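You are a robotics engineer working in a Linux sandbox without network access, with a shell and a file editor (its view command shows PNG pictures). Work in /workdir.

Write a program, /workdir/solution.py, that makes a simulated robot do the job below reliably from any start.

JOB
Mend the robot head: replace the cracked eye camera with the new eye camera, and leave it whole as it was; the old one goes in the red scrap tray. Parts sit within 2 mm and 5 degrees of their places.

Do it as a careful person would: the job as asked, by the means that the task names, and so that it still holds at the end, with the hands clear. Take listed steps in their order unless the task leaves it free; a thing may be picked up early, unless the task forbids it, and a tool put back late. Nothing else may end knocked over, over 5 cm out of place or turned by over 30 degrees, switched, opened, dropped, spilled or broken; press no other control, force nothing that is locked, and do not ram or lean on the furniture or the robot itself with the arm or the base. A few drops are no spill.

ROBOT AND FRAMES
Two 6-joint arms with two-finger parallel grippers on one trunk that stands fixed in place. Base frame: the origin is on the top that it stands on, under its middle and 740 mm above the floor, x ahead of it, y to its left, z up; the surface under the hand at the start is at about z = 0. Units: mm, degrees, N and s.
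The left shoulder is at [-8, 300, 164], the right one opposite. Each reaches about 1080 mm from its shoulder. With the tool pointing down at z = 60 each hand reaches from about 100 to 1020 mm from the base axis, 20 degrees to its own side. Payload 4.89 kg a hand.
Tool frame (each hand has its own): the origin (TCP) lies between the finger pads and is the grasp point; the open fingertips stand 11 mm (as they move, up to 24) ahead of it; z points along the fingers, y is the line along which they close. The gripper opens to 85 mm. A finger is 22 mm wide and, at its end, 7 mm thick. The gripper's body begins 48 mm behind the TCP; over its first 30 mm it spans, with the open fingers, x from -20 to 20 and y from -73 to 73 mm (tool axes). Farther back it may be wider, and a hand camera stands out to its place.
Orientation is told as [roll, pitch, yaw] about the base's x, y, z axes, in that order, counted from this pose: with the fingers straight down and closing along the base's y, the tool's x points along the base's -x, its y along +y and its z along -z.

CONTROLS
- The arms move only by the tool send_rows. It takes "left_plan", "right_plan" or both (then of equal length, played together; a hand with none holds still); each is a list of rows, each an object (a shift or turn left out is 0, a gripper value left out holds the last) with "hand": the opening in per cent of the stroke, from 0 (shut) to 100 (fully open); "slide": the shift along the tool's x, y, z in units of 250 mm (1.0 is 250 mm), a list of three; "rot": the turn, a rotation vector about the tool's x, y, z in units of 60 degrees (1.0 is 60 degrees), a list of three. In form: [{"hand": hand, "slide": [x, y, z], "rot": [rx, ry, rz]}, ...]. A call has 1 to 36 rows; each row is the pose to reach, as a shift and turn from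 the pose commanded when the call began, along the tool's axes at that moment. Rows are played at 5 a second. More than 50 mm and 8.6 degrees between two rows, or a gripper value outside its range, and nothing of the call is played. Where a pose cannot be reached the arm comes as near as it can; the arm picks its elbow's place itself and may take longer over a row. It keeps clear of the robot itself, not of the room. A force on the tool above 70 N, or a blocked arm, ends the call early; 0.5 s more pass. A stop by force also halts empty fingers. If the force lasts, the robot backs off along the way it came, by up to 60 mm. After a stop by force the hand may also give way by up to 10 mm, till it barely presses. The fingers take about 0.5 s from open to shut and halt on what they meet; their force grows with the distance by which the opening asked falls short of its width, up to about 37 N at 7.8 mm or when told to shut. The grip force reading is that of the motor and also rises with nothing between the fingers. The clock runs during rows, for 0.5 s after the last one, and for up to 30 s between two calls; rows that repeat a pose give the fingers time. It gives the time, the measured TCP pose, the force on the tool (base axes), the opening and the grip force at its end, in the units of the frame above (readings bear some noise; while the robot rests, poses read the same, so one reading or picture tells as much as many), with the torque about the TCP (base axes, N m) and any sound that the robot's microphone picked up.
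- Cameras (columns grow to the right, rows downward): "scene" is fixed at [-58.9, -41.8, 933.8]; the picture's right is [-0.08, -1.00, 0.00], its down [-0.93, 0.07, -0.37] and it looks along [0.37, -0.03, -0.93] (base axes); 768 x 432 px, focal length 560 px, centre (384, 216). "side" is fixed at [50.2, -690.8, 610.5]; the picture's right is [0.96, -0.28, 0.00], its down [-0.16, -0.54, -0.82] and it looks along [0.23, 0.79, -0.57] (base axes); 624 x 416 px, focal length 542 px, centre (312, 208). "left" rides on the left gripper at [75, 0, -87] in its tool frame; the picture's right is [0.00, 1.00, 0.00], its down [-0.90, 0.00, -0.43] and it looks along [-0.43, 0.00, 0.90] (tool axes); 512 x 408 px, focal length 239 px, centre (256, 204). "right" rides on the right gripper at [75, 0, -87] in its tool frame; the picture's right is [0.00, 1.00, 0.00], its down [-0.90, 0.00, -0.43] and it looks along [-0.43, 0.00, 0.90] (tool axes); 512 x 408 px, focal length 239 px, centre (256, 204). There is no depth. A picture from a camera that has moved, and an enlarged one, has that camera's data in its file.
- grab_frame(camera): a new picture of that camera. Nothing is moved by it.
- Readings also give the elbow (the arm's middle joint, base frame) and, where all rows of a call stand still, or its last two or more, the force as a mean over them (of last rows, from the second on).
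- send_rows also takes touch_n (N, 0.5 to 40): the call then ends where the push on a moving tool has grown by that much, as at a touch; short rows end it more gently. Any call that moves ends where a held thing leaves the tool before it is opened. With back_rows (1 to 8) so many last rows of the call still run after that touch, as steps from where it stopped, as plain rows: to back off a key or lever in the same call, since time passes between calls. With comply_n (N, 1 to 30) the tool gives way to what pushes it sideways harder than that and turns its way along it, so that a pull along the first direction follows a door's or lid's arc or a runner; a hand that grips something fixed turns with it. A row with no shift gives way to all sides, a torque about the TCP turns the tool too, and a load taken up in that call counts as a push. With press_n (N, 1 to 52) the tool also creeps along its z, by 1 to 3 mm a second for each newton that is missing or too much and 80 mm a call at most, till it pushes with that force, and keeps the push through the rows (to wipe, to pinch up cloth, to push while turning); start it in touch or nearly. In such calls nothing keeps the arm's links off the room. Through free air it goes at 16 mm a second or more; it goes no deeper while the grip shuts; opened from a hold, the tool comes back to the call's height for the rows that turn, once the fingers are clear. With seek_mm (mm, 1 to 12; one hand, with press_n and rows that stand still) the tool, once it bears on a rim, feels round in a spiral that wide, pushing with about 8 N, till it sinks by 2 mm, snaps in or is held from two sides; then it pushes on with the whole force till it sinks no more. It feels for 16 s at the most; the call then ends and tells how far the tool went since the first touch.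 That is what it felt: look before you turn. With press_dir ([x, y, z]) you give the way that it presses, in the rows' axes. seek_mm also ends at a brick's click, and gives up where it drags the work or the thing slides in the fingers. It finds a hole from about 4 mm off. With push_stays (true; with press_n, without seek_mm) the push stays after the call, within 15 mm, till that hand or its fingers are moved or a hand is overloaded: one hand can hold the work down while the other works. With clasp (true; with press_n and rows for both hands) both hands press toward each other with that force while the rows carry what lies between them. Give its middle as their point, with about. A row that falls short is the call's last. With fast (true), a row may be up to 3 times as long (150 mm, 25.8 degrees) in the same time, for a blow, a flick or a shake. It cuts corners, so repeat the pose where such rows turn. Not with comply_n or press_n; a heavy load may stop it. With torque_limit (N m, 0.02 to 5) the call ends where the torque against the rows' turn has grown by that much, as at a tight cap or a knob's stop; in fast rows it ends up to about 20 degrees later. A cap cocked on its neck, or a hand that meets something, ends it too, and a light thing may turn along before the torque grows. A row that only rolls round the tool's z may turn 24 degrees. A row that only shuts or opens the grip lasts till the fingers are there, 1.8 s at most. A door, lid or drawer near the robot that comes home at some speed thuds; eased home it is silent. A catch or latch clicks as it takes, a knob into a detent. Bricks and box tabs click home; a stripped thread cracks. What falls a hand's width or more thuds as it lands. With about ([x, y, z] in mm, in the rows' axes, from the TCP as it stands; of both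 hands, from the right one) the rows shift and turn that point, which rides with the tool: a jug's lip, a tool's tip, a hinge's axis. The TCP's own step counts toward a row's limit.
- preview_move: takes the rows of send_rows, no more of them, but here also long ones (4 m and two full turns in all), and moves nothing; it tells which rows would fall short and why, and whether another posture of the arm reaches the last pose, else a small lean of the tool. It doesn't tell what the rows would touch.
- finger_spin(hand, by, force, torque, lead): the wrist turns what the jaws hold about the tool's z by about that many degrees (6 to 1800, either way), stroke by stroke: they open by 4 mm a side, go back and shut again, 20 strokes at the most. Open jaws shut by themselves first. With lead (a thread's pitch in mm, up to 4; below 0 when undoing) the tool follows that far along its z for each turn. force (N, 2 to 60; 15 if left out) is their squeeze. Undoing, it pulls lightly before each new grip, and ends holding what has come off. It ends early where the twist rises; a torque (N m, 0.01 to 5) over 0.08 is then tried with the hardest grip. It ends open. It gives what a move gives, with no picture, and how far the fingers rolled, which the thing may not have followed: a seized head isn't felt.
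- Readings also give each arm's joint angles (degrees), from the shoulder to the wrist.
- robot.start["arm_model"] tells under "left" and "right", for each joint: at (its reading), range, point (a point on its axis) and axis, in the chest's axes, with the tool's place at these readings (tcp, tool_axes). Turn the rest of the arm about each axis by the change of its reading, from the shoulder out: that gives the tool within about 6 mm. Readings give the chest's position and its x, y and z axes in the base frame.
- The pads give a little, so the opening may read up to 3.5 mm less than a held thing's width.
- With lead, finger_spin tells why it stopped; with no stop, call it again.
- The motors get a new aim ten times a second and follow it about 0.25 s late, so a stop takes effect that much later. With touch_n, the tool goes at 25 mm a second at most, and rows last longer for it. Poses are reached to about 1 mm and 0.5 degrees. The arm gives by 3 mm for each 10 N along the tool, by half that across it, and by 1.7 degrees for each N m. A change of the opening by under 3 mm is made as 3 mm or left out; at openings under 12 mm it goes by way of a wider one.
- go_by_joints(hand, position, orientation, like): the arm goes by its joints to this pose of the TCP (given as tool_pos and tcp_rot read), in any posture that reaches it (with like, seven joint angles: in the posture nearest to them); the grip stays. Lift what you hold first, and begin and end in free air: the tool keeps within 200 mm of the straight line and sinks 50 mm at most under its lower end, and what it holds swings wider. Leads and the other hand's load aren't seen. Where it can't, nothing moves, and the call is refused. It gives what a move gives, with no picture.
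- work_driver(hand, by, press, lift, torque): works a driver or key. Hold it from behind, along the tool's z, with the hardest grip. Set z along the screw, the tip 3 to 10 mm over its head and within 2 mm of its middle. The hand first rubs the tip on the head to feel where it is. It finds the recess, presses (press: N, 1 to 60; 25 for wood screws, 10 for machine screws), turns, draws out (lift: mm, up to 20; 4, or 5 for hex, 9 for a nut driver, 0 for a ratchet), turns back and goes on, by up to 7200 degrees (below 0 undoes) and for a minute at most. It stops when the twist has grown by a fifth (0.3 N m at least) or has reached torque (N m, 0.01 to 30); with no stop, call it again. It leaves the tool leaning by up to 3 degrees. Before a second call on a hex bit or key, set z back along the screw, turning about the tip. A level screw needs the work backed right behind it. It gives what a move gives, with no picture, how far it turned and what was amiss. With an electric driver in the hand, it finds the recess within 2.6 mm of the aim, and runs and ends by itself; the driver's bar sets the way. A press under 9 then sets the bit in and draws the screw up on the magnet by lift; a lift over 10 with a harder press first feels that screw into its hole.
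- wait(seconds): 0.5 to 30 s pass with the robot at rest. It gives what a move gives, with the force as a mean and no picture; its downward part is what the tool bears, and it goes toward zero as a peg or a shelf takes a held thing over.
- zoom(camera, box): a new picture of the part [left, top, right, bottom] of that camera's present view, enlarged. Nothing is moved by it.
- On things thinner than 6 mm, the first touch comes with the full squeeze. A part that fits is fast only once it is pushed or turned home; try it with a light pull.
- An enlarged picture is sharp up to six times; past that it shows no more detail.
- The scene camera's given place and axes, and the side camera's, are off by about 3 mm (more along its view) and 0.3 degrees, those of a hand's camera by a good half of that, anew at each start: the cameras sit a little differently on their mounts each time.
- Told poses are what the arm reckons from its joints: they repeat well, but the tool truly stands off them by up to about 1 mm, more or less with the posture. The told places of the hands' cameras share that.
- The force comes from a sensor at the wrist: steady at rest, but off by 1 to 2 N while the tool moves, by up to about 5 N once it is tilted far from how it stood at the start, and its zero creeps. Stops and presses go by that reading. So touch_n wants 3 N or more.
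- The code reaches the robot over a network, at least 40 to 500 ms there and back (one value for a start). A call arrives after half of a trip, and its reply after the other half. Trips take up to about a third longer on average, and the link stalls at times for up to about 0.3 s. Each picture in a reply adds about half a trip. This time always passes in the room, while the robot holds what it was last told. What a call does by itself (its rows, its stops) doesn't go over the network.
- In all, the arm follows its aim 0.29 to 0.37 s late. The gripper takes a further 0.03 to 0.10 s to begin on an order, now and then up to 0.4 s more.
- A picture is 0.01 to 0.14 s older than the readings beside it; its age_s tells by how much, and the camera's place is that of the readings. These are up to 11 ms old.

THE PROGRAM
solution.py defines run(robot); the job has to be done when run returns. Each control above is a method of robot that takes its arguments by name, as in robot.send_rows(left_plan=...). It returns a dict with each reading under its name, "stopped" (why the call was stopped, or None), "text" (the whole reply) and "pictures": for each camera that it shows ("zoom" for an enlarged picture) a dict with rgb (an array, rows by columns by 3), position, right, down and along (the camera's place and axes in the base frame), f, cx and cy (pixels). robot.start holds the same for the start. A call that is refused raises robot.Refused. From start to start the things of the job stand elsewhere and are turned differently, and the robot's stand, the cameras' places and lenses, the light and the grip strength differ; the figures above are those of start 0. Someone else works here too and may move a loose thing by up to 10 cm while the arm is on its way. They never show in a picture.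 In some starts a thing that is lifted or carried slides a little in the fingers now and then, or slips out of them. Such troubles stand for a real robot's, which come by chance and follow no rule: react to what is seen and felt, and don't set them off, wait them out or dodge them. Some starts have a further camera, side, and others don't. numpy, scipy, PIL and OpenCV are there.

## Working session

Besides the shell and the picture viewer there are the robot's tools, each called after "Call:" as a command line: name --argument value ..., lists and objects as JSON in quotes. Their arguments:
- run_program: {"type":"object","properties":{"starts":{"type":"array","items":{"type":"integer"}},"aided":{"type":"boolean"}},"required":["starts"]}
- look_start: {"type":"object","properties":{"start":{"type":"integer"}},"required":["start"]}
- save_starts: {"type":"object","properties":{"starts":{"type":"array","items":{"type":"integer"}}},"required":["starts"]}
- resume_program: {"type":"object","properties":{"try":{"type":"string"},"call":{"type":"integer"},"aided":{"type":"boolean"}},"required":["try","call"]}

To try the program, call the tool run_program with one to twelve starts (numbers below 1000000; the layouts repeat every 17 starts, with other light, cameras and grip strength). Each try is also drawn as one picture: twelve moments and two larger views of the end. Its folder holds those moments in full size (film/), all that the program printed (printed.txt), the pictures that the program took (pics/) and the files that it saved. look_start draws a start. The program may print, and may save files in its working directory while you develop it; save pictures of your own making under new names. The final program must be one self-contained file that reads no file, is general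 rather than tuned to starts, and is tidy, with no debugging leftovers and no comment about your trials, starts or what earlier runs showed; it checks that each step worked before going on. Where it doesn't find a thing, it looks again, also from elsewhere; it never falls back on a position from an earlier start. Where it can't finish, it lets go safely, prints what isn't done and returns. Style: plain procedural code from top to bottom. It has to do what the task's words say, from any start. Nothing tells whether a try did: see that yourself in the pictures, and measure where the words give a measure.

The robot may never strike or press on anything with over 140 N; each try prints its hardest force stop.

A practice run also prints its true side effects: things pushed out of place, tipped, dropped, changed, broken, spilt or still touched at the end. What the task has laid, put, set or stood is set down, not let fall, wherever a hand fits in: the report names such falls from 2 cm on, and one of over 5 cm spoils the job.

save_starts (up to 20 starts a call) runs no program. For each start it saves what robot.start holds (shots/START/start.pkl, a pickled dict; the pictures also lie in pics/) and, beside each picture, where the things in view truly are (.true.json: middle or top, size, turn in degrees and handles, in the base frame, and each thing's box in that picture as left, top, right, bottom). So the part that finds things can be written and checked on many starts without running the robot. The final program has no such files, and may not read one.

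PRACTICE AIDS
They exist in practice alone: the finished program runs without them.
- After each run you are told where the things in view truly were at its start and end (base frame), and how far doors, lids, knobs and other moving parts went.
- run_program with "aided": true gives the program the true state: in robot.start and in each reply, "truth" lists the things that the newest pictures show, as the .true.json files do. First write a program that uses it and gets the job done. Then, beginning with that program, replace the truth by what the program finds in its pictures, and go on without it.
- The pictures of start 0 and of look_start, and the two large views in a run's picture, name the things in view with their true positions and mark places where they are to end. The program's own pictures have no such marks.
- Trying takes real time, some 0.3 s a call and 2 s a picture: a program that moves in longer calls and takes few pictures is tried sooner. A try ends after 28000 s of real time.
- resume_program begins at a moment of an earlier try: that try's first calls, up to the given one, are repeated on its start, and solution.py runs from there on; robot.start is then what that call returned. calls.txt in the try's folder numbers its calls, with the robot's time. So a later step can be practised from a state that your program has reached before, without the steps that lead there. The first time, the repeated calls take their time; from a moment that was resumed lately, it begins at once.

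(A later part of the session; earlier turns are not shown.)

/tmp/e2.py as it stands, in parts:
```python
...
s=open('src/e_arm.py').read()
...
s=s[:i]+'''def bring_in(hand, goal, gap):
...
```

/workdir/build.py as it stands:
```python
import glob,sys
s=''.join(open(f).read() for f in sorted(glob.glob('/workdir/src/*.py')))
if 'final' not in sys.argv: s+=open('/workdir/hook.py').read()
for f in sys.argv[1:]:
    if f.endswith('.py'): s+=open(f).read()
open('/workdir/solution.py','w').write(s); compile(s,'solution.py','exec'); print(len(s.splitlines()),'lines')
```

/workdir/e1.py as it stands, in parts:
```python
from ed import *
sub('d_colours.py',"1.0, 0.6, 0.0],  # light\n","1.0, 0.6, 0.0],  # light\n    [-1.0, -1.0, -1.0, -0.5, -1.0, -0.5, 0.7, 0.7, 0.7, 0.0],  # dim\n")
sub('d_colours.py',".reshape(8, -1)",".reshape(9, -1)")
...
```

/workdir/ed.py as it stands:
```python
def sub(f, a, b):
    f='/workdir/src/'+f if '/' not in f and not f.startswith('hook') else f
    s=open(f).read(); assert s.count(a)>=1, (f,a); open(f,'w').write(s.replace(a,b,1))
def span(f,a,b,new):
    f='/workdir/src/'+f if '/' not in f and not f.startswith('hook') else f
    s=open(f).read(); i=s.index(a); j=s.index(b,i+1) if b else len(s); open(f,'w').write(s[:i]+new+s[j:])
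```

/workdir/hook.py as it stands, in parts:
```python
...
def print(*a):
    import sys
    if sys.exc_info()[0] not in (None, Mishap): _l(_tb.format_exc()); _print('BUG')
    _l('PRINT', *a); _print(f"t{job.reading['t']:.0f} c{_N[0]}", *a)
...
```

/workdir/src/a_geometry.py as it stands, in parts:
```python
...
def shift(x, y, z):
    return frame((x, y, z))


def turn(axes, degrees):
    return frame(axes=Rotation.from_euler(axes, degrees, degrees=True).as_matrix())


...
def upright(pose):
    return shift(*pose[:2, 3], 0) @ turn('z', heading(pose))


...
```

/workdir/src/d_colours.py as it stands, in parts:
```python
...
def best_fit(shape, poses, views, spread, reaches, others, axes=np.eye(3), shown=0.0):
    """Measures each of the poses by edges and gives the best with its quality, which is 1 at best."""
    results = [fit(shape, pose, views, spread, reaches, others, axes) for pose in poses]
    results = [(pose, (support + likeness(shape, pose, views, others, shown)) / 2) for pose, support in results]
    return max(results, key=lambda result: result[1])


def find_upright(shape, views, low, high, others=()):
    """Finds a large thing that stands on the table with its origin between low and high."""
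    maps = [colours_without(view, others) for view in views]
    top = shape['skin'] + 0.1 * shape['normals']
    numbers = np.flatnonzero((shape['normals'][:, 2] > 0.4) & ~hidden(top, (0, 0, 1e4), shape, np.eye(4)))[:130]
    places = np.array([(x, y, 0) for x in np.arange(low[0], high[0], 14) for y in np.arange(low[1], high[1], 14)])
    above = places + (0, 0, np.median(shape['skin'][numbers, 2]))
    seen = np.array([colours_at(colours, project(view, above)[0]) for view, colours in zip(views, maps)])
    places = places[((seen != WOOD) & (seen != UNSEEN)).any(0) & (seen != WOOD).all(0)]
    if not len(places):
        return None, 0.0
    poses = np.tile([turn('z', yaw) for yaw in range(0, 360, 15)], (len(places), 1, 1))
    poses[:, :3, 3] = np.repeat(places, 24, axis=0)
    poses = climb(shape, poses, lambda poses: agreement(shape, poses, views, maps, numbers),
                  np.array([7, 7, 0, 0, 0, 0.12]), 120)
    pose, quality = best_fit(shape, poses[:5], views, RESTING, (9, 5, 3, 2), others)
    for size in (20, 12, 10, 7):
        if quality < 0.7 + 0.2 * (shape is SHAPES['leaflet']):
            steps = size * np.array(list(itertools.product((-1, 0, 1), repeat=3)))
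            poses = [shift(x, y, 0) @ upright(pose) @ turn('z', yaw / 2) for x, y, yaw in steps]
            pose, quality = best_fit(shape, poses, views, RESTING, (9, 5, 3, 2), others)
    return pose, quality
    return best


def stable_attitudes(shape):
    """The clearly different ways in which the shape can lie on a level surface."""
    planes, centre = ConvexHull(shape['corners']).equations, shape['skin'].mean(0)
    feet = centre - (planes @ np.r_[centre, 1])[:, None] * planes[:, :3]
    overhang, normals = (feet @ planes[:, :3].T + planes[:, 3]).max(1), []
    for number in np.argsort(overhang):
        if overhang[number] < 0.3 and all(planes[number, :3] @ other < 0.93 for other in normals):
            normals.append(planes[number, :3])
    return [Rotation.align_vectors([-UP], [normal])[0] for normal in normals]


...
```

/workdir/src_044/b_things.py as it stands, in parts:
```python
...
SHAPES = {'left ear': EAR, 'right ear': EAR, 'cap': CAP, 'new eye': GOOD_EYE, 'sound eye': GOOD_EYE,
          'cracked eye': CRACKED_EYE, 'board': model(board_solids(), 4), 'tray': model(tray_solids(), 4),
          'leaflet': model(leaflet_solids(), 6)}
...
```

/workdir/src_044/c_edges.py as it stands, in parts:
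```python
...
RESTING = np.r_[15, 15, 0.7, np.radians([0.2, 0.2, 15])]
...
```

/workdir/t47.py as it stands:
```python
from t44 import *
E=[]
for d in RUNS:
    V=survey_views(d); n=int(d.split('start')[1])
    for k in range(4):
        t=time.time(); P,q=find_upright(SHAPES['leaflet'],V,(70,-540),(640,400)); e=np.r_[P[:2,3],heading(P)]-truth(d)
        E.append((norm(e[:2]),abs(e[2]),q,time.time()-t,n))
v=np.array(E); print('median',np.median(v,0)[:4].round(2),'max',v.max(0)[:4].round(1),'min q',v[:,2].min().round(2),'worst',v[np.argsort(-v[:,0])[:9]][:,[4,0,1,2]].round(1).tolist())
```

```bash
cd /workdir && python3 - <<'E'
from ed import *
span('d_colours.py',"    for size in (20, 12, 10, 7):","def stable_attitudes",'''    for size in (55, 20, 12, 10, 7):
        if quality < good_enough:
            steps = np.array(list(itertools.product((-1, 0, 1), repeat=3))) * (size, size, min(size / 2, 8))
            poses = [upright(pose) @ shift(x, y, 0) @ turn('z', yaw) for x, y, yaw in steps]
            pose, quality = best_fit(shape, poses, views, RESTING, (9, 5, 3, 2), others)
    return pose, quality


''')
sub('d_colours.py',"    for size in (55, 20, 12, 10, 7):","    good_enough = 0.9 if shape is SHAPES['leaflet'] else 0.7\n    for size in (55, 20, 12, 10, 7):")
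E
sed -n 140,158p src/d_colours.py; sed -n 70,90p src/b_things.py; time python3 t47.py
```

```text
    if not len(places):
        return None, 0.0
    poses = np.tile([turn('z', yaw) for yaw in range(0, 360, 15)], (len(places), 1, 1))
    poses[:, :3, 3] = np.repeat(places, 24, axis=0)
    poses = climb(shape, poses, lambda poses: agreement(shape, poses, views, maps, numbers),
                  np.array([7, 7, 0, 0, 0, 0.12]), 120)
    pose, quality = best_fit(shape, poses[:5], views, RESTING, (9, 5, 3, 2), others)
    good_enough = 0.9 if shape is SHAPES['leaflet'] else 0.7
    for size in (55, 20, 12, 10, 7):
        if quality < good_enough:
            steps = np.array(list(itertools.product((-1, 0, 1), repeat=3))) * (size, size, min(size / 2, 8))
            poses = [upright(pose) @ shift(x, y, 0) @ turn('z', yaw) for x, y, yaw in steps]
            pose, quality = best_fit(shape, poses, views, RESTING, (9, 5, 3, 2), others)
    return pose, quality


def stable_attitudes(shape):
    """The clearly different ways in which the shape can lie on a level surface."""
    planes, centre = ConvexHull(shape['corners']).equations, shape['skin'].mean(0)
                         for inset, z in ((5, 0), (0, 28)) for depth in (0, 3)])
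        solids.append(solid(apply(turn('z', 90 * quarter), wall), RED))
    return solids


def leaflet_solids():
    sheet = mirrored([(210, y + back, z) for y, z in ((-96.5, 0), (46, 265)) for back in (0, 3)])
    return [solid(sheet, LIGHT), solid(mirrored([(200, -90, 0), (200, 0, 170), (200, 96.5, 0)]), LIGHT, 0)]


def moved_solids(solids, pose):
    return [solid(apply(pose, body['corners']), body['colour'], body['trust']) for body in solids]


EAR, CAP = model(ear_solids(), 2), model(cap_solids(), 4)
GOOD_EYE, CRACKED_EYE = model(eye_solids(False), 2), model(eye_solids(True), 2)
SHAPES = {'left ear': EAR, 'right ear': EAR, 'cap': CAP, 'new eye': GOOD_EYE, 'sound eye': GOOD_EYE,
          'cracked eye': CRACKED_EYE, 'board': model(board_solids(), 4), 'tray': model(tray_solids(), 4),
          'leaflet': model(leaflet_solids(), 6)}


median [2.68 0.33 0.91 1.15] max [14.5  1.1  0.9  4.4] min q 0.81 worst [[101.0, 14.5, 0.4, 0.9], [101.0, 14.5, 0.4, 0.9], [101.0, 14.5, 0.4, 0.9], [101.0, 14.5, 0.4, 0.9], [110.0, 9.0, 0.0, 0.9], [110.0, 9.0, 0.0, 0.9], [110.0, 8.9, 0.0, 0.9], [110.0, 8.9, 0.0, 0.9], [111.0, 8.0, 0.8, 0.9]]
real	4m9.782s
user	4m55.434s
sys	0m0.221s
```

```bash
cd /workdir && time python3 t46.py; sed -n 170,205p src/g_planning.py
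```

```text
head median [1.92 0.13 0.82 1.15] max [4.  0.5 0.9 1.6] min q 0.74 worst [[111.0, 4.0, 0.1, 0.8], [104.0, 3.5, 0.3, 0.8], [7002.0, 3.2, 0.4, 0.9]]
tray median [2.01 0.4  0.76 0.4 ] max [5.2 2.1 0.8 0.5] min q 0.71 worst [[111.0, 5.2, 1.8, 0.7], [104.0, 4.1, 0.8, 0.7], [5052.0, 3.8, 0.5, 0.7]]
board median [1.86 0.33 0.8  0.38] max [4.4 0.6 0.9 0.5] min q 0.75 worst [[111.0, 4.4, 0.5, 0.8], [7002.0, 3.8, 0.3, 0.8], [5017.0, 3.2, 0.0, 0.8]]
leaflet median [2.48 0.3  0.91 1.05] max [14.5  0.9  0.9  4.4] min q 0.81 worst [[101.0, 14.5, 0.4, 0.9], [110.0, 8.9, 0.0, 0.9], [7003.0, 6.6, 0.3, 0.9]]
    cost += 10 * (radius - elbow_room).clip(0) + 4 * (240 - norm(cells[:, :2] - LEFT_PARK[:2])).clip(0)
    cost += 60 * sum(norm(cells[:, :2] - spot[:2]) < 45 for spot in job.used_spots)
    spots = []
    for cell in cells[np.argsort(cost)][room[np.argsort(cost)] > radius]:
        if all(norm(cell - other) > 45 for other in spots):
            spots.append(cell)
    return spots[:12]


def rest_choices(spots, attitudes, slack=1.4):
    """Yields (pose, opening) for the ways to set the held part down on the spots, with little turning first.

    The fingertips may meet the ground that much (the slack) sooner than the part does.  The leaflet, which is
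    measured only from afar, is given extra room.
    """
    shape, now = SHAPES[job.held], posture(job.aim)[1]
    obstacles = things('leaflet') + [(leaflet, shift(-12, 0, 0) @ place) for leaflet, place in only('leaflet')]
    for attitude, spot in itertools.product(attitudes, spots):
        poses = [shift(*spot) @ turn('z', yaw) @ resting(shape, attitude) for yaw in range(0, 360, 20)]
        for pose in sorted(poses, key=lambda pose: abs(posture(pose @ inverse(job.grip))[1] - now)):
            gap = opening_at(raised(pose @ inverse(job.grip), slack), job.width, obstacles)
            if gap:
                yield pose, gap


def can_take(part, pose, use):
    """Could the part be taken from this pose with a grasp that is at least that useful?"""
    choice = next(grasp_choices(part, pose, things(part)), None)
    return (choice is not None and choice[4] <= use
            and reachable([tool_at((*OPEN_SPACE, 200), 20), *way_in(choice[0] @ choice[1])]))


def handy(part, pose):
    """Would the part, standing in this pose, be easy to take the way it goes into its seat?"""
    tools = [pose @ shift(0, 0, 30) @ FROM_ABOVE @ turn('z', spare) for spare in (-25, 25)]
    roomy = all(posture(tool)[0] and clearance(spheres_at(tool, 45), things() + [(ROBOT, np.eye(4))]) > 4
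real	2m10.589s
user	2m57.002s
sys	0m0.144s
```

```bash
cd /workdir && python3 build.py final && awk 'length>120' solution.py; python3 -m pyflakes solution.py 2>&1 | head; python3 -c "import solution; print('ok', solution.run)"; diff final_v2.py solution.py; cp solution.py final_v3.py; rm -rf src_047; cp -r src src_047; grep -n -i -E "open\(|truth|debug|start [0-9]|trial|pickle|imwrite" solution.py
```

```text
1860 lines
python3.13: No module named pyflakes
ok <function run at 0x7fc55a756c00>
73a74,77
> def upright(pose):
>     return shift(*pose[:2, 3], 0) @ turn('z', heading(pose))
> 
> 
557c561,568
<     return best_fit(shape, poses[:5], views, RESTING, (9, 5, 3, 2), others)
---
>     pose, quality = best_fit(shape, poses[:5], views, RESTING, (9, 5, 3, 2), others)
>     good_enough = 0.9 if shape is SHAPES['leaflet'] else 0.7
>     for size in (55, 20, 12, 10, 7):
>         if quality < good_enough:
>             steps = np.array(list(itertools.product((-1, 0, 1), repeat=3))) * (size, size, min(size / 2, 8))
>             poses = [upright(pose) @ shift(x, y, 0) @ turn('z', yaw) for x, y, yaw in steps]
>             pose, quality = best_fit(shape, poses, views, RESTING, (9, 5, 3, 2), others)
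>     return pose, quality
1030,1033d1040
< def upright(pose):
<     return shift(*pose[:2, 3], 0) @ turn('z', heading(pose))
< 
< 
1097c1104
<     for name in ('tray', 'board'):
---
>     for name in ('tray', 'board', 'leaflet'):
1414c1421,1422
<     The fingertips may meet the ground that much (the slack) sooner than the part does.
---
>     The fingertips may meet the ground that much (the slack) sooner than the part does.  The leaflet, which is
>     measured only from afar, is given extra room.
1416a1425
>     obstacles = things('leaflet') + [(leaflet, shift(-12, 0, 0) @ place) for leaflet, place in only('leaflet')]
1420c1429
<             gap = opening_at(raised(pose @ inverse(job.grip), slack), job.width, things())
---
>             gap = opening_at(raised(pose @ inverse(job.grip), slack), job.width, obstacles)
```

Call:
run_program --starts '[8000,8001,8002,8003,8004,8005]' --aided false

```text
start 8000: the program ran to its end; ended at 450 s after 374 calls; force stops 0; side effects: none; picture: runs/047_start8000/film.png
truly, at the start (base frame, mm): robot head middle [288.0, -108.0, 56.0], turned -142.0 degrees; skull cap middle [302.0, -126.0, 101.0], turned -142.0 degrees; eye camera middle [297.0, -86.0, 89.0], turned -142.0 degrees; eye camera middle [188.0, -321.0, 23.0], turned -90.0 degrees; pointed ear middle [341.0, -123.0, 127.0], turned -142.0 degrees; pointed ear middle [289.0, -164.0, 127.0], turned -142.0 degrees; cracked eye camera middle [264.0, -112.0, 89.0], turned -142.0 degrees; head scrap top [181.0, 149.0, 4.0], turned -94.0 degrees; head leaflet middle [530.0, -68.0, 133.0], turned -97.0 degrees; red scrap tray middle [181.0, 149.0, 14.0], turned -94.0 degrees; spare eye board middle [224.0, -322.0, 14.0], turned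 -97.0 degrees
truly, at the end (base frame, mm): robot head middle [288.0, -108.0, 56.0], turned -142.0 degrees; skull cap middle [302.0, -126.0, 101.0], turned -142.0 degrees; eye camera middle [297.0, -86.0, 89.0], turned -142.0 degrees; eye camera middle [264.0, -112.0, 89.0], turned -143.0 degrees; pointed ear middle [341.0, -123.0, 127.0], turned -143.0 degrees; pointed ear middle [289.0, -164.0, 127.0], turned -142.0 degrees; cracked eye camera middle [169.0, 130.0, 16.0], turned -120.0 degrees; head scrap top [181.0, 149.0, 4.0], turned -94.0 degrees; spare eye board middle [224.0, -322.0, 14.0], turned -97.0 degrees; head leaflet middle [530.0, -68.0, 133.0], turned -97.0 degrees; red scrap tray middle [181.0, 149.0, 14.0], turned -94.0 degrees
The head is mended and the cracked eye is in the tray.

start 8001: the program ran to its end; ended at 540 s after 408 calls; force stops 0; side effects: none; picture: runs/047_start8001/film.png
truly, at the start (base frame, mm): robot head middle [315.0, -79.0, 56.0], turned -109.0 degrees; skull cap middle [337.0, -87.0, 101.0], turned -109.0 degrees; eye camera middle [311.0, -56.0, 89.0], turned -109.0 degrees; eye camera middle [314.0, -265.0, 23.0], turned 108.0 degrees; pointed ear middle [368.0, -62.0, 127.0], turned -109.0 degrees; pointed ear middle [347.0, -125.0, 127.0], turned -109.0 degrees; cracked eye camera middle [298.0, -95.0, 89.0], turned -109.0 degrees; head scrap top [266.0, 153.0, 4.0], turned -58.0 degrees; green blade fuse middle [528.0, -206.0, 628.0], turned -90.0 degrees; motor card board middle [590.0, 190.0, 614.0], turned -90.0 degrees; red blade fuse middle [528.0, -262.0, 628.0], turned -90.0 degrees; yellow blade fuse middle [528.0, -318.0, 628.0], turned -90.0 degrees; fuse and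 relay board middle [590.0, -290.0, 614.0], turned -90.0 degrees; red processor module middle [615.0, -218.0, 624.0], turned -90.0 degrees; orange blade fuse middle [528.0, -374.0, 628.0], turned -90.0 degrees; head leaflet middle [572.0, -47.0, 133.0], turned -88.0 degrees
truly, at the end (base frame, mm): robot head middle [315.0, -79.0, 56.0], turned -109.0 degrees; skull cap middle [337.0, -87.0, 101.0], turned -109.0 degrees; eye camera middle [311.0, -56.0, 89.0], turned -109.0 degrees; eye camera middle [298.0, -95.0, 89.0], turned -109.0 degrees; pointed ear middle [368.0, -63.0, 127.0], turned -109.0 degrees; pointed ear middle [347.0, -125.0, 127.0], turned -109.0 degrees; cracked eye camera middle [256.0, 155.0, 16.0], turned -100.0 degrees; head scrap top [266.0, 153.0, 4.0], turned -58.0 degrees; spare eye board middle [299.0, -316.0, 14.0], turned -89.0 degrees; red scrap tray middle [266.0, 153.0, 14.0], turned -58.0 degrees; head leaflet middle [572.0, -47.0, 133.0], turned -88.0 degrees; motor card board middle [590.0, 190.0, 614.0], turned -90.0 degrees; red blade fuse middle [528.0, -262.0, 628.0], turned -90.0 degrees; green blade fuse middle [528.0, -206.0, 628.0], turned -90.0 degrees
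The head is mended and the cracked eye is in the tray.

start 8002: the program ran to its end; ended at 561 s after 399 calls; force stops 0; side effects: none; picture: runs/047_start8002/film.png
truly, at the start (base frame, mm): robot head middle [216.0, 10.0, 56.0], turned -159.0 degrees; skull cap middle [225.0, -11.0, 101.0], turned -159.0 degrees; eye camera middle [232.0, 28.0, 89.0], turned -159.0 degrees; eye camera middle [142.0, -232.0, 23.0], turned 170.0 degrees; pointed ear middle [264.0, -20.0, 127.0], turned -159.0 degrees; pointed ear middle [202.0, -44.0, 127.0], turned -159.0 degrees; cracked eye camera middle [193.0, 13.0, 89.0], turned -159.0 degrees; head scrap top [176.0, 208.0, 4.0], turned -70.0 degrees; head leaflet middle [481.0, 108.0, 133.0], turned -86.0 degrees; spare eye board middle [184.0, -213.0, 14.0], turned -82.0 degrees; motor card board middle [490.0, 240.0, 614.0], turned -90.0 degrees; red scrap tray middle [176.0, 208.0, 14.0], turned -70.0 degrees; fuse and relay board middle [490.0, -240.0, 614.0], turned -90.0 degrees; leg controller chassis middle [490.0, 0.0, 645.0], turned 0.0 degrees
truly, at the end (base frame, mm): robot head middle [216.0, 10.0, 56.0], turned -159.0 degrees; skull cap middle [225.0, -12.0, 101.0], turned -159.0 degrees; eye camera middle [232.0, 28.0, 89.0], turned -159.0 degrees; eye camera middle [193.0, 12.0, 89.0], turned -159.0 degrees; pointed ear middle [264.0, -20.0, 127.0], turned -159.0 degrees; pointed ear middle [202.0, -44.0, 127.0], turned -159.0 degrees; cracked eye camera middle [177.0, 208.0, 16.0], turned 40.0 degrees; head scrap top [176.0, 208.0, 4.0], turned -70.0 degrees; head leaflet middle [481.0, 108.0, 133.0], turned -86.0 degrees; spare eye board middle [184.0, -213.0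, 14.0], turned -82.0 degrees; motor card board middle [490.0, 240.0, 614.0], turned -90.0 degrees; red scrap tray middle [176.0, 208.0, 14.0], turned -70.0 degrees; fuse and relay board middle [490.0, -240.0, 614.0], turned -90.0 degrees
The head is mended and the cracked eye is in the tray.

start 8003: the program ran to its end; ended at 618 s after 382 calls; force stops 0; side effects: none; picture: runs/047_start8003/film.png
truly, at the start (base frame, mm): robot head middle [208.0, -101.0, 56.0], turned -56.0 degrees; skull cap middle [228.0, -88.0, 101.0], turned -56.0 degrees; eye camera middle [188.0, -89.0, 89.0], turned -56.0 degrees; eye camera middle [224.0, -411.0, 12.0], turned -38.0 degrees; pointed ear middle [228.0, -48.0, 127.0], turned -56.0 degrees; pointed ear middle [264.0, -103.0, 127.0], turned -56.0 degrees; cracked eye camera middle [211.0, -124.0, 89.0], turned -56.0 degrees; head scrap top [251.0, 186.0, 4.0], turned -123.0 degrees; head leaflet middle [538.0, -12.0, 133.0], turned -82.0 degrees; red scrap tray middle [251.0, 186.0, 14.0], turned -123.0 degrees; spare eye board middle [207.0, -308.0, 14.0], turned -73.0 degrees
truly, at the end (base frame, mm): robot head middle [208.0, -101.0, 56.0], turned -56.0 degrees; skull cap middle [228.0, -88.0, 101.0], turned -57.0 degrees; eye camera middle [188.0, -89.0, 89.0], turned -56.0 degrees; eye camera middle [211.0, -124.0, 89.0], turned -56.0 degrees; pointed ear middle [228.0, -48.0, 127.0], turned -57.0 degrees; pointed ear middle [264.0, -103.0, 127.0], turned -56.0 degrees; cracked eye camera middle [240.0, 181.0, 16.0], turned -60.0 degrees; head scrap top [251.0, 186.0, 4.0], turned -123.0 degrees; spare eye board middle [207.0, -308.0, 14.0], turned -73.0 degrees; red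 scrap tray middle [251.0, 186.0, 14.0], turned -123.0 degrees; head leaflet middle [538.0, -12.0, 133.0], turned -82.0 degrees
The head is mended and the cracked eye is in the tray.

start 8004: the program ran to its end; ended at 445 s after 369 calls; force stops 0; side effects: none; picture: runs/047_start8004/film.png
truly, at the start (base frame, mm): robot head middle [290.0, -69.0, 56.0], turned -70.0 degrees; skull cap middle [311.0, -61.0, 101.0], turned -70.0 degrees; eye camera middle [272.0, -53.0, 89.0], turned -70.0 degrees; eye camera middle [198.0, -358.0, 23.0], turned -20.0 degrees; pointed ear middle [321.0, -22.0, 127.0], turned -70.0 degrees; pointed ear middle [343.0, -84.0, 127.0], turned -70.0 degrees; cracked eye camera middle [287.0, -92.0, 89.0], turned -70.0 degrees; head scrap top [196.0, 125.0, 4.0], turned -75.0 degrees; head leaflet middle [537.0, -74.0, 133.0], turned -82.0 degrees; spare eye board middle [217.0, -330.0, 14.0], turned -72.0 degrees; motor card board middle [540.0, 140.0, 614.0], turned -90.0 degrees; red scrap tray middle [196.0, 125.0, 14.0], turned -75.0 degrees; leg controller chassis middle [540.0, -100.0, 645.0], turned 0.0 degrees; fuse and relay board middle [540.0, -340.0, 614.0], turned -90.0 degrees
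truly, at the end (base frame, mm): robot head middle [290.0, -69.0, 56.0], turned -70.0 degrees; skull cap middle [312.0, -61.0, 101.0], turned -70.0 degrees; eye camera middle [272.0, -53.0, 89.0], turned -70.0 degrees; eye camera middle [287.0, -92.0, 89.0], turned -70.0 degrees; pointed ear middle [321.0, -22.0, 127.0], turned -69.0 degrees; pointed ear middle [343.0, -84.0, 127.0], turned -70.0 degrees; cracked eye camera middle [187.0, 120.0, 16.0], turned -60.0 degrees; head scrap top [196.0, 125.0, 4.0], turned -75.0 degrees; spare eye board middle [217.0, -330.0, 14.0], turned -72.0 degrees; head leaflet middle [537.0, -74.0, 133.0], turned -82.0 degrees; motor card board middle [540.0, 140.0, 614.0], turned -90.0 degrees; red scrap tray middle [196.0, 125.0, 14.0], turned -75.0 degrees; fuse and relay board middle [540.0, -340.0, 614.0], turned -90.0 degrees
The head is mended and the cracked eye is in the tray.

start 8005: the program ran to its end; ended at 511 s after 351 calls; force stops 0; side effects: none; picture: runs/047_start8005/film.png
truly, at the start (base frame, mm): robot head middle [186.0, -117.0, 56.0], turned -127.0 degrees; skull cap middle [205.0, -130.0, 101.0], turned -127.0 degrees; eye camera middle [190.0, -93.0, 89.0], turned -127.0 degrees; eye camera middle [252.0, -285.0, 23.0], turned 91.0 degrees; pointed ear middle [242.0, -117.0, 127.0], turned -127.0 degrees; pointed ear middle [202.0, -170.0, 127.0], turned -127.0 degrees; cracked eye camera middle [165.0, -127.0, 89.0], turned -127.0 degrees; head scrap top [194.0, 163.0, 4.0], turned -84.0 degrees; head leaflet middle [530.0, -73.0, 133.0], turned -77.0 degrees; red scrap tray middle [194.0, 163.0, 14.0], turned -84.0 degrees; spare eye board middle [239.0, -336.0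, 14.0], turned -98.0 degrees; motor card board middle [540.0, 140.0, 614.0], turned -90.0 degrees; purple motor card middle [482.0, 165.0, 635.0], turned -90.0 degrees; purple motor card middle [482.0, 221.0, 635.0], turned -90.0 degrees
truly, at the end (base frame, mm): robot head middle [186.0, -117.0, 56.0], turned -127.0 degrees; skull cap middle [205.0, -130.0, 101.0], turned -127.0 degrees; eye camera middle [190.0, -93.0, 89.0], turned -127.0 degrees; eye camera middle [165.0, -127.0, 89.0], turned -127.0 degrees; pointed ear middle [242.0, -117.0, 127.0], turned -127.0 degrees; pointed ear middle [202.0, -170.0, 127.0], turned -127.0 degrees; cracked eye camera middle [204.0, 174.0, 16.0], turned -160.0 degrees; head scrap top [194.0, 163.0, 4.0], turned -84.0 degrees; spare eye board middle [239.0, -336.0, 14.0], turned -98.0 degrees; head leaflet middle [530.0, -73.0, 133.0], turned -77.0 degrees; red scrap tray middle [194.0, 163.0, 14.0], turned -84.0 degrees; purple motor card middle [482.0, 221.0, 635.0], turned -90.0 degrees; motor card board middle [540.0, 140.0, 614.0], turned -90.0 degrees; purple motor card middle [482.0, 165.0, 635.0], turned -90.0 degrees
The head is mended and the cracked eye is in the tray.
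```

Call:
run_program --starts '[8006,8007,8008,8009,8010,8011]' --aided false

```text
start 8006: the program ran to its end; ended at 646 s after 458 calls; force stops 0; side effects: none; picture: runs/048_start8006/film.png
truly, at the start (base frame, mm): robot head middle [348.0, -124.0, 56.0], turned -90.0 degrees; skull cap middle [371.0, -124.0, 101.0], turned -90.0 degrees; eye camera middle [337.0, -103.0, 89.0], turned -90.0 degrees; eye camera middle [219.0, -345.0, 15.0], turned -137.0 degrees; pointed ear middle [393.0, -91.0, 127.0], turned -90.0 degrees; pointed ear middle [393.0, -157.0, 127.0], turned -90.0 degrees; cracked eye camera middle [337.0, -145.0, 89.0], turned -90.0 degrees; head scrap top [248.0, 169.0, 4.0], turned -77.0 degrees; spare eye board middle [291.0, -267.0, 14.0], turned -94.0 degrees; head leaflet middle [604.0, -70.0, 133.0], turned -88.0 degrees; red scrap tray middle [248.0, 169.0, 14.0], turned -77.0 degrees
truly, at the end (base frame, mm): robot head middle [348.0, -124.0, 56.0], turned -90.0 degrees; skull cap middle [372.0, -124.0, 101.0], turned -90.0 degrees; eye camera middle [337.0, -103.0, 89.0], turned -90.0 degrees; eye camera middle [337.0, -145.0, 89.0], turned -90.0 degrees; pointed ear middle [393.0, -91.0, 127.0], turned -90.0 degrees; pointed ear middle [393.0, -157.0, 127.0], turned -90.0 degrees; cracked eye camera middle [238.0, 166.0, 16.0], turned -80.0 degrees; head scrap top [248.0, 169.0, 4.0], turned -77.0 degrees; spare eye board middle [291.0, -267.0, 14.0], turned -94.0 degrees; red scrap tray middle [248.0, 169.0, 14.0], turned -77.0 degrees; head leaflet middle [604.0, -70.0, 133.0], turned -88.0 degrees
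Trouble: the new eye slipped out of the fingers.
The head is mended and the cracked eye is in the tray.

start 8007: the program ran to its end; ended at 470 s after 399 calls; force stops 0; side effects: none; picture: runs/048_start8007/film.png
truly, at the start (base frame, mm): robot head middle [233.0, -79.0, 56.0], turned -137.0 degrees; skull cap middle [248.0, -96.0, 101.0], turned -137.0 degrees; eye camera middle [241.0, -56.0, 89.0], turned -137.0 degrees; eye camera middle [221.0, -233.0, 14.0], turned 172.0 degrees; pointed ear middle [288.0, -89.0, 127.0], turned -137.0 degrees; pointed ear middle [239.0, -134.0, 127.0], turned -137.0 degrees; cracked eye camera middle [210.0, -85.0, 89.0], turned -137.0 degrees; head scrap top [284.0, 137.0, 4.0], turned -87.0 degrees; spare eye board middle [283.0, -278.0, 14.0], turned -98.0 degrees; head leaflet middle [583.0, -33.0, 133.0], turned -82.0 degrees; red scrap tray middle [284.0, 137.0, 14.0], turned -87.0 degrees
truly, at the end (base frame, mm): robot head middle [233.0, -79.0, 56.0], turned -137.0 degrees; skull cap middle [249.0, -96.0, 101.0], turned -137.0 degrees; eye camera middle [241.0, -56.0, 89.0], turned -137.0 degrees; eye camera middle [210.0, -85.0, 89.0], turned -137.0 degrees; pointed ear middle [288.0, -89.0, 127.0], turned -137.0 degrees; pointed ear middle [239.0, -134.0, 127.0], turned -137.0 degrees; cracked eye camera middle [279.0, 144.0, 16.0], turned -140.0 degrees; head scrap top [284.0, 137.0, 4.0], turned -87.0 degrees; spare eye board middle [283.0, -278.0, 14.0], turned -98.0 degrees; red scrap tray middle [284.0, 137.0, 14.0], turned -87.0 degrees; head leaflet middle [583.0, -33.0, 133.0], turned -82.0 degrees
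The head is mended and the cracked eye is in the tray.

start 8008: the program ran to its end; ended at 555 s after 354 calls; force stops 0; side effects: none; picture: runs/048_start8008/film.png
truly, at the start (base frame, mm): robot head middle [174.0, -3.0, 56.0], turned -105.0 degrees; skull cap middle [196.0, -9.0, 101.0], turned -105.0 degrees; eye camera middle [169.0, 20.0, 89.0], turned -105.0 degrees; eye camera middle [192.0, -218.0, 23.0], turned -139.0 degrees; pointed ear middle [226.0, 17.0, 127.0], turned -105.0 degrees; pointed ear middle [209.0, -47.0, 127.0], turned -105.0 degrees; cracked eye camera middle [158.0, -21.0, 89.0], turned -105.0 degrees; head scrap top [246.0, 233.0, 4.0], turned -121.0 degrees; head leaflet middle [545.0, 61.0, 133.0], turned -87.0 degrees; red scrap tray middle [246.0, 233.0, 14.0], turned -121.0 degrees; spare eye board middle [227.0, -175.0, 14.0], turned -118.0 degrees
truly, at the end (base frame, mm): robot head middle [174.0, -3.0, 56.0], turned -105.0 degrees; skull cap middle [197.0, -10.0, 101.0], turned -105.0 degrees; eye camera middle [158.0, -21.0, 89.0], turned -105.0 degrees; pointed ear middle [226.0, 17.0, 127.0], turned -106.0 degrees; pointed ear middle [209.0, -47.0, 127.0], turned -105.0 degrees; cracked eye camera middle [236.0, 234.0, 16.0], turned -100.0 degrees; head scrap top [246.0, 233.0, 4.0], turned -121.0 degrees; spare eye board middle [227.0, -175.0, 14.0], turned -118.0 degrees; head leaflet middle [545.0, 61.0, 133.0], turned -87.0 degrees; red scrap tray middle [246.0, 233.0, 14.0], turned -121.0 degrees
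The head is mended and the cracked eye is in the tray.

start 8009: the program ran to its end; ended at 514 s after 377 calls; force stops 0; side effects: none; picture: runs/048_start8009/film.png
truly, at the start (base frame, mm): robot head middle [265.0, -45.0, 56.0], turned -116.0 degrees; skull cap middle [286.0, -55.0, 101.0], turned -116.0 degrees; eye camera middle [265.0, -21.0, 89.0], turned -116.0 degrees; eye camera middle [223.0, -304.0, 23.0], turned 72.0 degrees; pointed ear middle [320.0, -35.0, 127.0], turned -116.0 degrees; pointed ear middle [291.0, -94.0, 127.0], turned -116.0 degrees; cracked eye camera middle [246.0, -58.0, 89.0], turned -116.0 degrees; head scrap top [220.0, 160.0, 4.0], turned -84.0 degrees; leg controller chassis middle [540.0, -100.0, 645.0], turned 0.0 degrees; fuse and relay board middle [540.0, -340.0, 614.0], turned -90.0 degrees; head leaflet middle [532.0, -27.0, 133.0], turned -79.0 degrees; red scrap tray middle [220.0, 160.0, 14.0], turned -84.0 degrees; spare eye board middle [206.0, -352.0, 14.0], turned -104.0 degrees
truly, at the end (base frame, mm): robot head middle [265.0, -45.0, 56.0], turned -116.0 degrees; skull cap middle [286.0, -55.0, 101.0], turned -117.0 degrees; eye camera middle [265.0, -21.0, 89.0], turned -116.0 degrees; eye camera middle [246.0, -58.0, 89.0], turned -116.0 degrees; pointed ear middle [320.0, -35.0, 127.0], turned -117.0 degrees; pointed ear middle [291.0, -94.0, 127.0], turned -117.0 degrees; cracked eye camera middle [209.0, 162.0, 16.0], turned -100.0 degrees; head scrap top [220.0, 160.0, 4.0], turned -84.0 degrees; spare eye board middle [206.0, -352.0, 14.0], turned -104.0 degrees; red scrap tray middle [220.0, 160.0, 14.0], turned -84.0 degrees; head leaflet middle [532.0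, -27.0, 133.0], turned -79.0 degrees; fuse and relay board middle [540.0, -340.0, 614.0], turned -90.0 degrees
The head is mended and the cracked eye is in the tray.

start 8010: the program ran to its end; ended at 489 s after 369 calls; force stops 0; side effects: none; picture: runs/048_start8010/film.png
truly, at the start (base frame, mm): robot head middle [248.0, -67.0, 56.0], turned -45.0 degrees; skull cap middle [265.0, -51.0, 101.0], turned -45.0 degrees; eye camera middle [226.0, -60.0, 89.0], turned -45.0 degrees; eye camera middle [203.0, -220.0, 15.0], turned -163.0 degrees; pointed ear middle [257.0, -12.0, 127.0], turned -45.0 degrees; pointed ear middle [304.0, -58.0, 127.0], turned -45.0 degrees; cracked eye camera middle [256.0, -89.0, 89.0], turned -45.0 degrees; head scrap top [244.0, 135.0, 4.0], turned -94.0 degrees; head leaflet middle [587.0, -121.0, 133.0], turned -78.0 degrees; spare eye board middle [283.0, -244.0, 14.0], turned -89.0 degrees; red scrap tray middle [244.0, 135.0, 14.0], turned -94.0 degrees
truly, at the end (base frame, mm): robot head middle [248.0, -67.0, 56.0], turned -45.0 degrees; skull cap middle [265.0, -50.0, 101.0], turned -45.0 degrees; eye camera middle [226.0, -60.0, 89.0], turned -45.0 degrees; eye camera middle [256.0, -89.0, 89.0], turned -45.0 degrees; pointed ear middle [257.0, -12.0, 127.0], turned -45.0 degrees; pointed ear middle [304.0, -58.0, 127.0], turned -45.0 degrees; cracked eye camera middle [236.0, 126.0, 16.0], turned -40.0 degrees; head scrap top [244.0, 135.0, 4.0], turned -94.0 degrees; spare eye board middle [283.0, -244.0, 14.0], turned -89.0 degrees; red scrap tray middle [244.0, 135.0, 14.0], turned -94.0 degrees; head leaflet middle [587.0, -121.0, 133.0], turned -78.0 degrees
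The head is mended and the cracked eye is in the tray.

start 8011: the program ran to its end; ended at 630 s after 551 calls; force stops 0; side effects: none; picture: runs/048_start8011/film.png
truly, at the start (base frame, mm): robot head middle [213.0, -54.0, 56.0], turned -61.0 degrees; skull cap middle [233.0, -43.0, 101.0], turned -61.0 degrees; eye camera middle [193.0, -41.0, 89.0], turned -61.0 degrees; eye camera middle [198.0, -292.0, 23.0], turned 51.0 degrees; pointed ear middle [236.0, -3.0, 127.0], turned -61.0 degrees; pointed ear middle [269.0, -61.0, 127.0], turned -61.0 degrees; cracked eye camera middle [214.0, -78.0, 89.0], turned -61.0 degrees; head scrap top [203.0, 149.0, 4.0], turned -90.0 degrees; head leaflet middle [544.0, -207.0, 133.0], turned -81.0 degrees; spare eye board middle [238.0, -290.0, 14.0], turned -87.0 degrees; leg controller chassis middle [540.0, -100.0, 645.0], turned 0.0 degrees; motor card board middle [540.0, 140.0, 614.0], turned -90.0 degrees; green blade fuse middle [478.0, -256.0, 628.0], turned -90.0 degrees; red processor module middle [565.0, -268.0, 624.0], turned -90.0 degrees; fuse and relay board middle [540.0, -340.0, 614.0], turned -90.0 degrees; red blade fuse middle [478.0, -312.0, 628.0], turned -90.0 degrees
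truly, at the end (base frame, mm): robot head middle [213.0, -54.0, 56.0], turned -61.0 degrees; skull cap middle [233.0, -43.0, 101.0], turned -61.0 degrees; eye camera middle [193.0, -41.0, 89.0], turned -61.0 degrees; eye camera middle [214.0, -77.0, 89.0], turned -61.0 degrees; pointed ear middle [236.0, -3.0, 127.0], turned -60.0 degrees; pointed ear middle [269.0, -61.0, 127.0], turned -60.0 degrees; cracked eye camera middle [187.0, 140.0, 16.0], turned -60.0 degrees; head scrap top [203.0, 149.0, 4.0], turned -90.0 degrees; spare eye board middle [238.0, -290.0, 14.0], turned -87.0 degrees; head leaflet middle [544.0, -207.0, 133.0], turned -81.0 degrees; red scrap tray middle [203.0, 149.0, 14.0], turned -90.0 degrees; motor card board middle [540.0, 140.0, 614.0], turned -90.0 degrees; green blade fuse middle [478.0, -256.0, 628.0], turned -90.0 degrees; red blade fuse middle [478.0, -312.0, 628.0], turned -90.0 degrees; yellow blade fuse middle [478.0, -368.0, 628.0], turned -90.0 degrees; fuse and relay board middle [540.0, -340.0, 614.0], turned -90.0 degrees
Trouble: the place is not as it was.
The head is mended and the cracked eye is in the tray.
```

```bash
cd /workdir; for d in runs/04[78]_start80*; do echo "== $d"; cat $d/printed.txt; grep -i -c -E "touch|left the tool|thud" $d/calls.txt; done; head -5 runs/047_start8003/calls.txt; ls runs/047_start8003
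```

```text
== runs/047_start8000
The head is mended and the cracked eye is in the tray.
0
== runs/047_start8001
The head is mended and the cracked eye is in the tray.
0
== runs/047_start8002
The head is mended and the cracked eye is in the tray.
0
== runs/047_start8003
The head is mended and the cracked eye is in the tray.
0
== runs/047_start8004
The head is mended and the cracked eye is in the tray.
0
== runs/047_start8005
The head is mended and the cracked eye is in the tray.
0
== runs/048_start8006
Trouble: the new eye slipped out of the fingers.
The head is mended and the cracked eye is in the tray.
0
== runs/048_start8007
The head is mended and the cracked eye is in the tray.
0
== runs/048_start8008
The head is mended and the cracked eye is in the tray.
0
== runs/048_start8009
The head is mended and the cracked eye is in the tray.
0
== runs/048_start8010
The head is mended and the cracked eye is in the tray.
0
== runs/048_start8011
Trouble: the place is not as it was.
The head is mended and the cracked eye is in the tray.
0
1 1.3 s send_rows
2 5.8 s send_rows
3 7.6 s send_rows
4 9.3 s send_rows
5 9.7 s preview_move
calls.txt
film
film.png
pics
printed.txt
solution.py
```

View /workdir/runs/048_start8008/film.png

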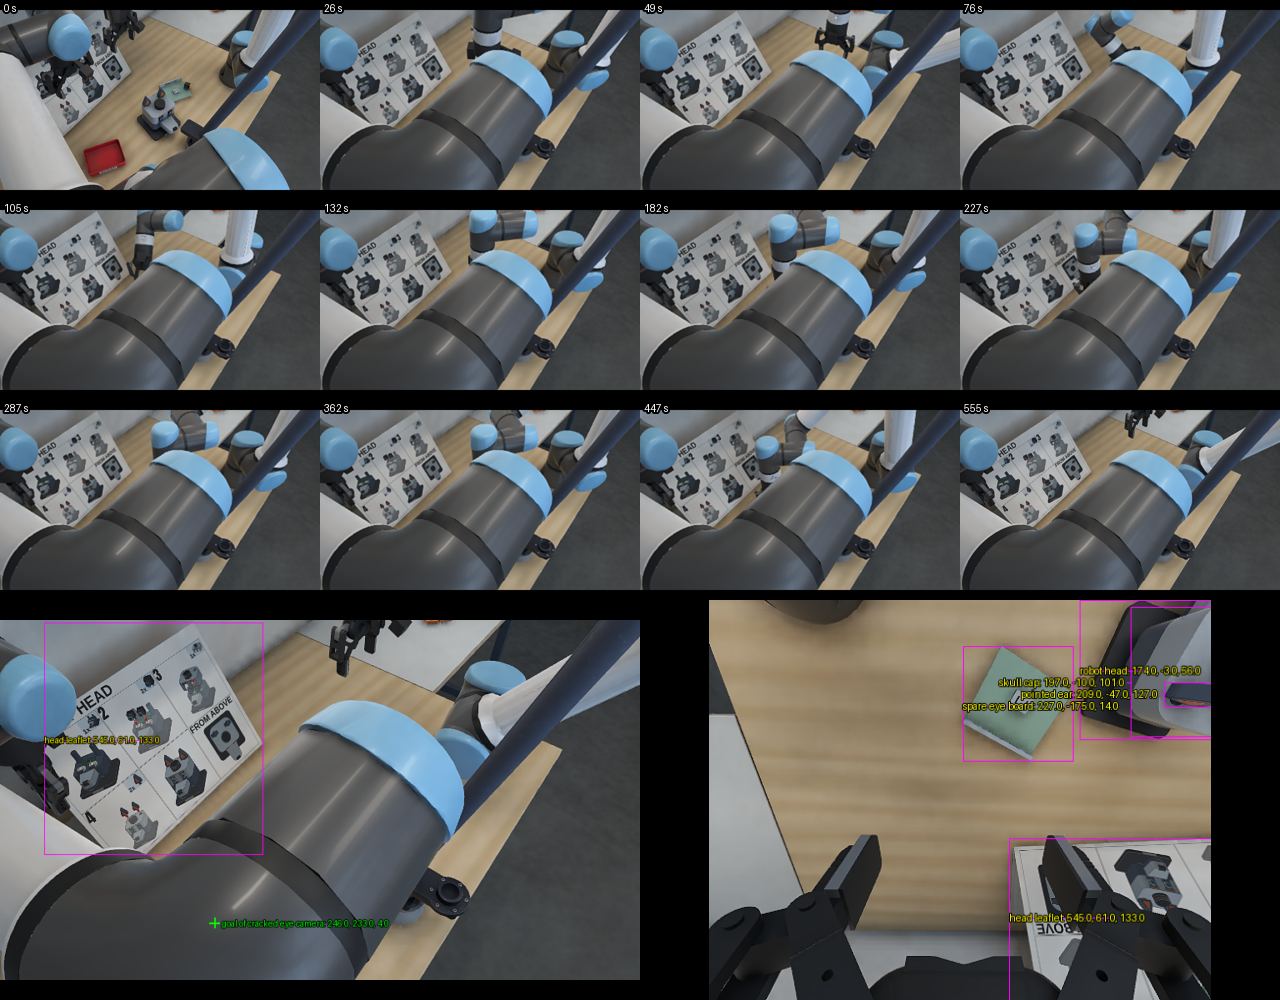

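```bash
cd /workdir && grep -n -B22 -A8 "the place is not as it was" solution.py; ls runs/048_start8008/pics | tail -12; ls runs/048_start8008/film; ls runs/048_start8011/pics | grep png | tr '\n' ' '
```

```text
1547-    tool = pose @ inverse(job.grip)
1548-    if apart(tool, planned)[1] > 4 and not opening_at(raised(tool, 8), job.width, things()):
1549-        raise Mishap(f'the {part} has turned in the fingers')
1550-    approach(raised(tool, 12))
1551-    job.force_zero = read_force()
1552-    if all(move(raised(tool, -depth), step=1, free=False, touch_n=3) for depth in (4, 20)):
1553-        raise Mishap(f'the {part} met no support')
1554-    if felt()[2] > 3:
1555-        nudge(0.25 * (felt()[2] - 1))
1556-    job.places[part] = let_go(gap)
1557-    job.used_spots.append(pose[:3, 3])
1558-    if not (track_part(part, 0.75) or examine(part, lose_track(part))):
1559-        raise Mishap(f'the {part} did not stay where it was set down')
1560-
1561-
1562-def check_place(point, radius, colour):
1563-    """Makes sure that the place under the hand still shows nothing but that colour."""
1564-    view = look()
1565-    ring = np.vstack([circle(2 * radius * share) for share in (0.4, 0.8, 1.2)])
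1566-    pixels, _ = project(view, np.c_[ring + point[:2], np.zeros(len(ring))])
1567-    seen = colours_at(colours_without(view, carried(view['tool']), 4), pixels)
1568-    if np.sum((seen != colour) & (seen != UNSEEN)) > 6 + 0.15 * np.sum(seen == colour):
1569:        raise Mishap('the place is not as it was')
1570-
1571-
1572-def park():
1573-    """Sets the held part down on the bare table: upright if it can be done, and handy to take up again."""
1574-    part, spots = job.held, free_spots(SHAPES[job.held]['radius'] + 12)
1575-    attitudes = [attitude for attitude in ATTITUDES[kind_of(part)] if lean_of(attitude @ inverse(job.grip)) < 70]
1576-    attitudes.sort(key=lambda way: lean_of(way @ inverse(job.grip)) * (tilt(way) > 0) + setback(way))
1577-    best = (choice for choice in rest_choices(spots, attitudes[:1]) if tilt(choice[0]) < 5 and handy(part, choice[0]))
370_zoom.json
370_zoom.png
372_zoom.json
372_zoom.png
373_zoom.json
373_zoom.png
387_zoom.json
387_zoom.png
388_zoom.json
388_zoom.png
393_zoom.json
393_zoom.png
00_0s.png
01_26s.png
02_49s.png
03_76s.png
04_105s.png
05_132s.png
06_182s.png
07_227s.png
08_287s.png
09_362s.png
10_447s.png
11_555s.png
000_left.png 000_right.png 000_scene.png 000_side.png 014_right.png 018_right.png 023_right.png 028_zoom.png 033_zoom.png 037_zoom.png 042_zoom.png 047_zoom.png 051_zoom.png 056_zoom.png 065_zoom.png 072_zoom.png 232_right.png 243_right.png 247_right.png 251_right.png 266_right.png 267_zoom.png 273_zoom.png 287_zoom.png 290_zoom.png 291_zoom.png 311_right.png 312_zoom.png 318_zoom.png 323_zoom.png 325_zoom.png 326_zoom.png 347_right.png 348_zoom.png 354_zoom.png 359_zoom.png 361_zoom.png 362_zoom.png 376_right.png 377_zoom.png 382_zoom.png 386_zoom.png 388_zoom.png 392_zoom.png 394_zoom.png 395_zoom.png 414_right.png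 415_zoom.png 421_zoom.png 426_zoom.png 430_zoom.png 434_zoom.png 447_zoom.png 454_zoom.png 458_zoom.png 459_zoom.png 461_zoom.png 462_zoom.png 477_zoom.png 478_zoom.png 484_zoom.png 490_zoom.png 495_zoom.png 496_zoom.png 505_zoom.png 506_zoom.png 513_zoom.png 519_zoom.png 523_zoom.png 524_zoom.png 526_zoom.png 528_zoom.png 548_zoom.png 549_zoom.png 557_zoom.png 563_zoom.png 567_zoom.png 568_zoom.png 571_zoom.png 572_zoom.png 589_zoom.png 590_zoom.png 595_zoom.png 
```

```bash
cd /workdir && python3 - <<'E'
import cv2,glob,numpy as np
def sheet(fs,out,w=400,h=320,c=3):
    ims=[]
    for f in fs:
        im=cv2.resize(cv2.imread(f),(w,h)); cv2.putText(im,f.split('start')[1].replace('/pics/',' ')[:-4],(4,16),0,0.55,(0,255,255),2); ims.append(im)
    while len(ims)%c: ims.append(np.zeros_like(ims[0]))
    cv2.imwrite(out,np.vstack([np.hstack(ims[i:i+c]) for i in range(0,len(ims),c)]))
sheet(sorted(glob.glob('runs/048_start8008/pics/*_zoom.png'))[-6:],'chk_8008.png')
sheet(['runs/048_start8011/pics/%s.png'%n for n in '018_right 065_zoom 072_zoom 232_right 243_right 247_right 251_right 266_right 267_zoom'.split()],'chk_8011.png')
E
sed -n 60,240p runs/048_start8011/calls.txt | awk '{print $4}' | uniq -c | head -40
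```

```text
    146 preview_move
      3 send_rows
      1 grab_frame
      1 preview_move
      2 send_rows
      2 preview_move
      3 send_rows
      1 grab_frame
      2 preview_move
      1 send_rows
      1 grab_frame
      2 preview_move
      1 send_rows
      1 grab_frame
      9 preview_move
      3 send_rows
      1 grab_frame
      1 zoom
```

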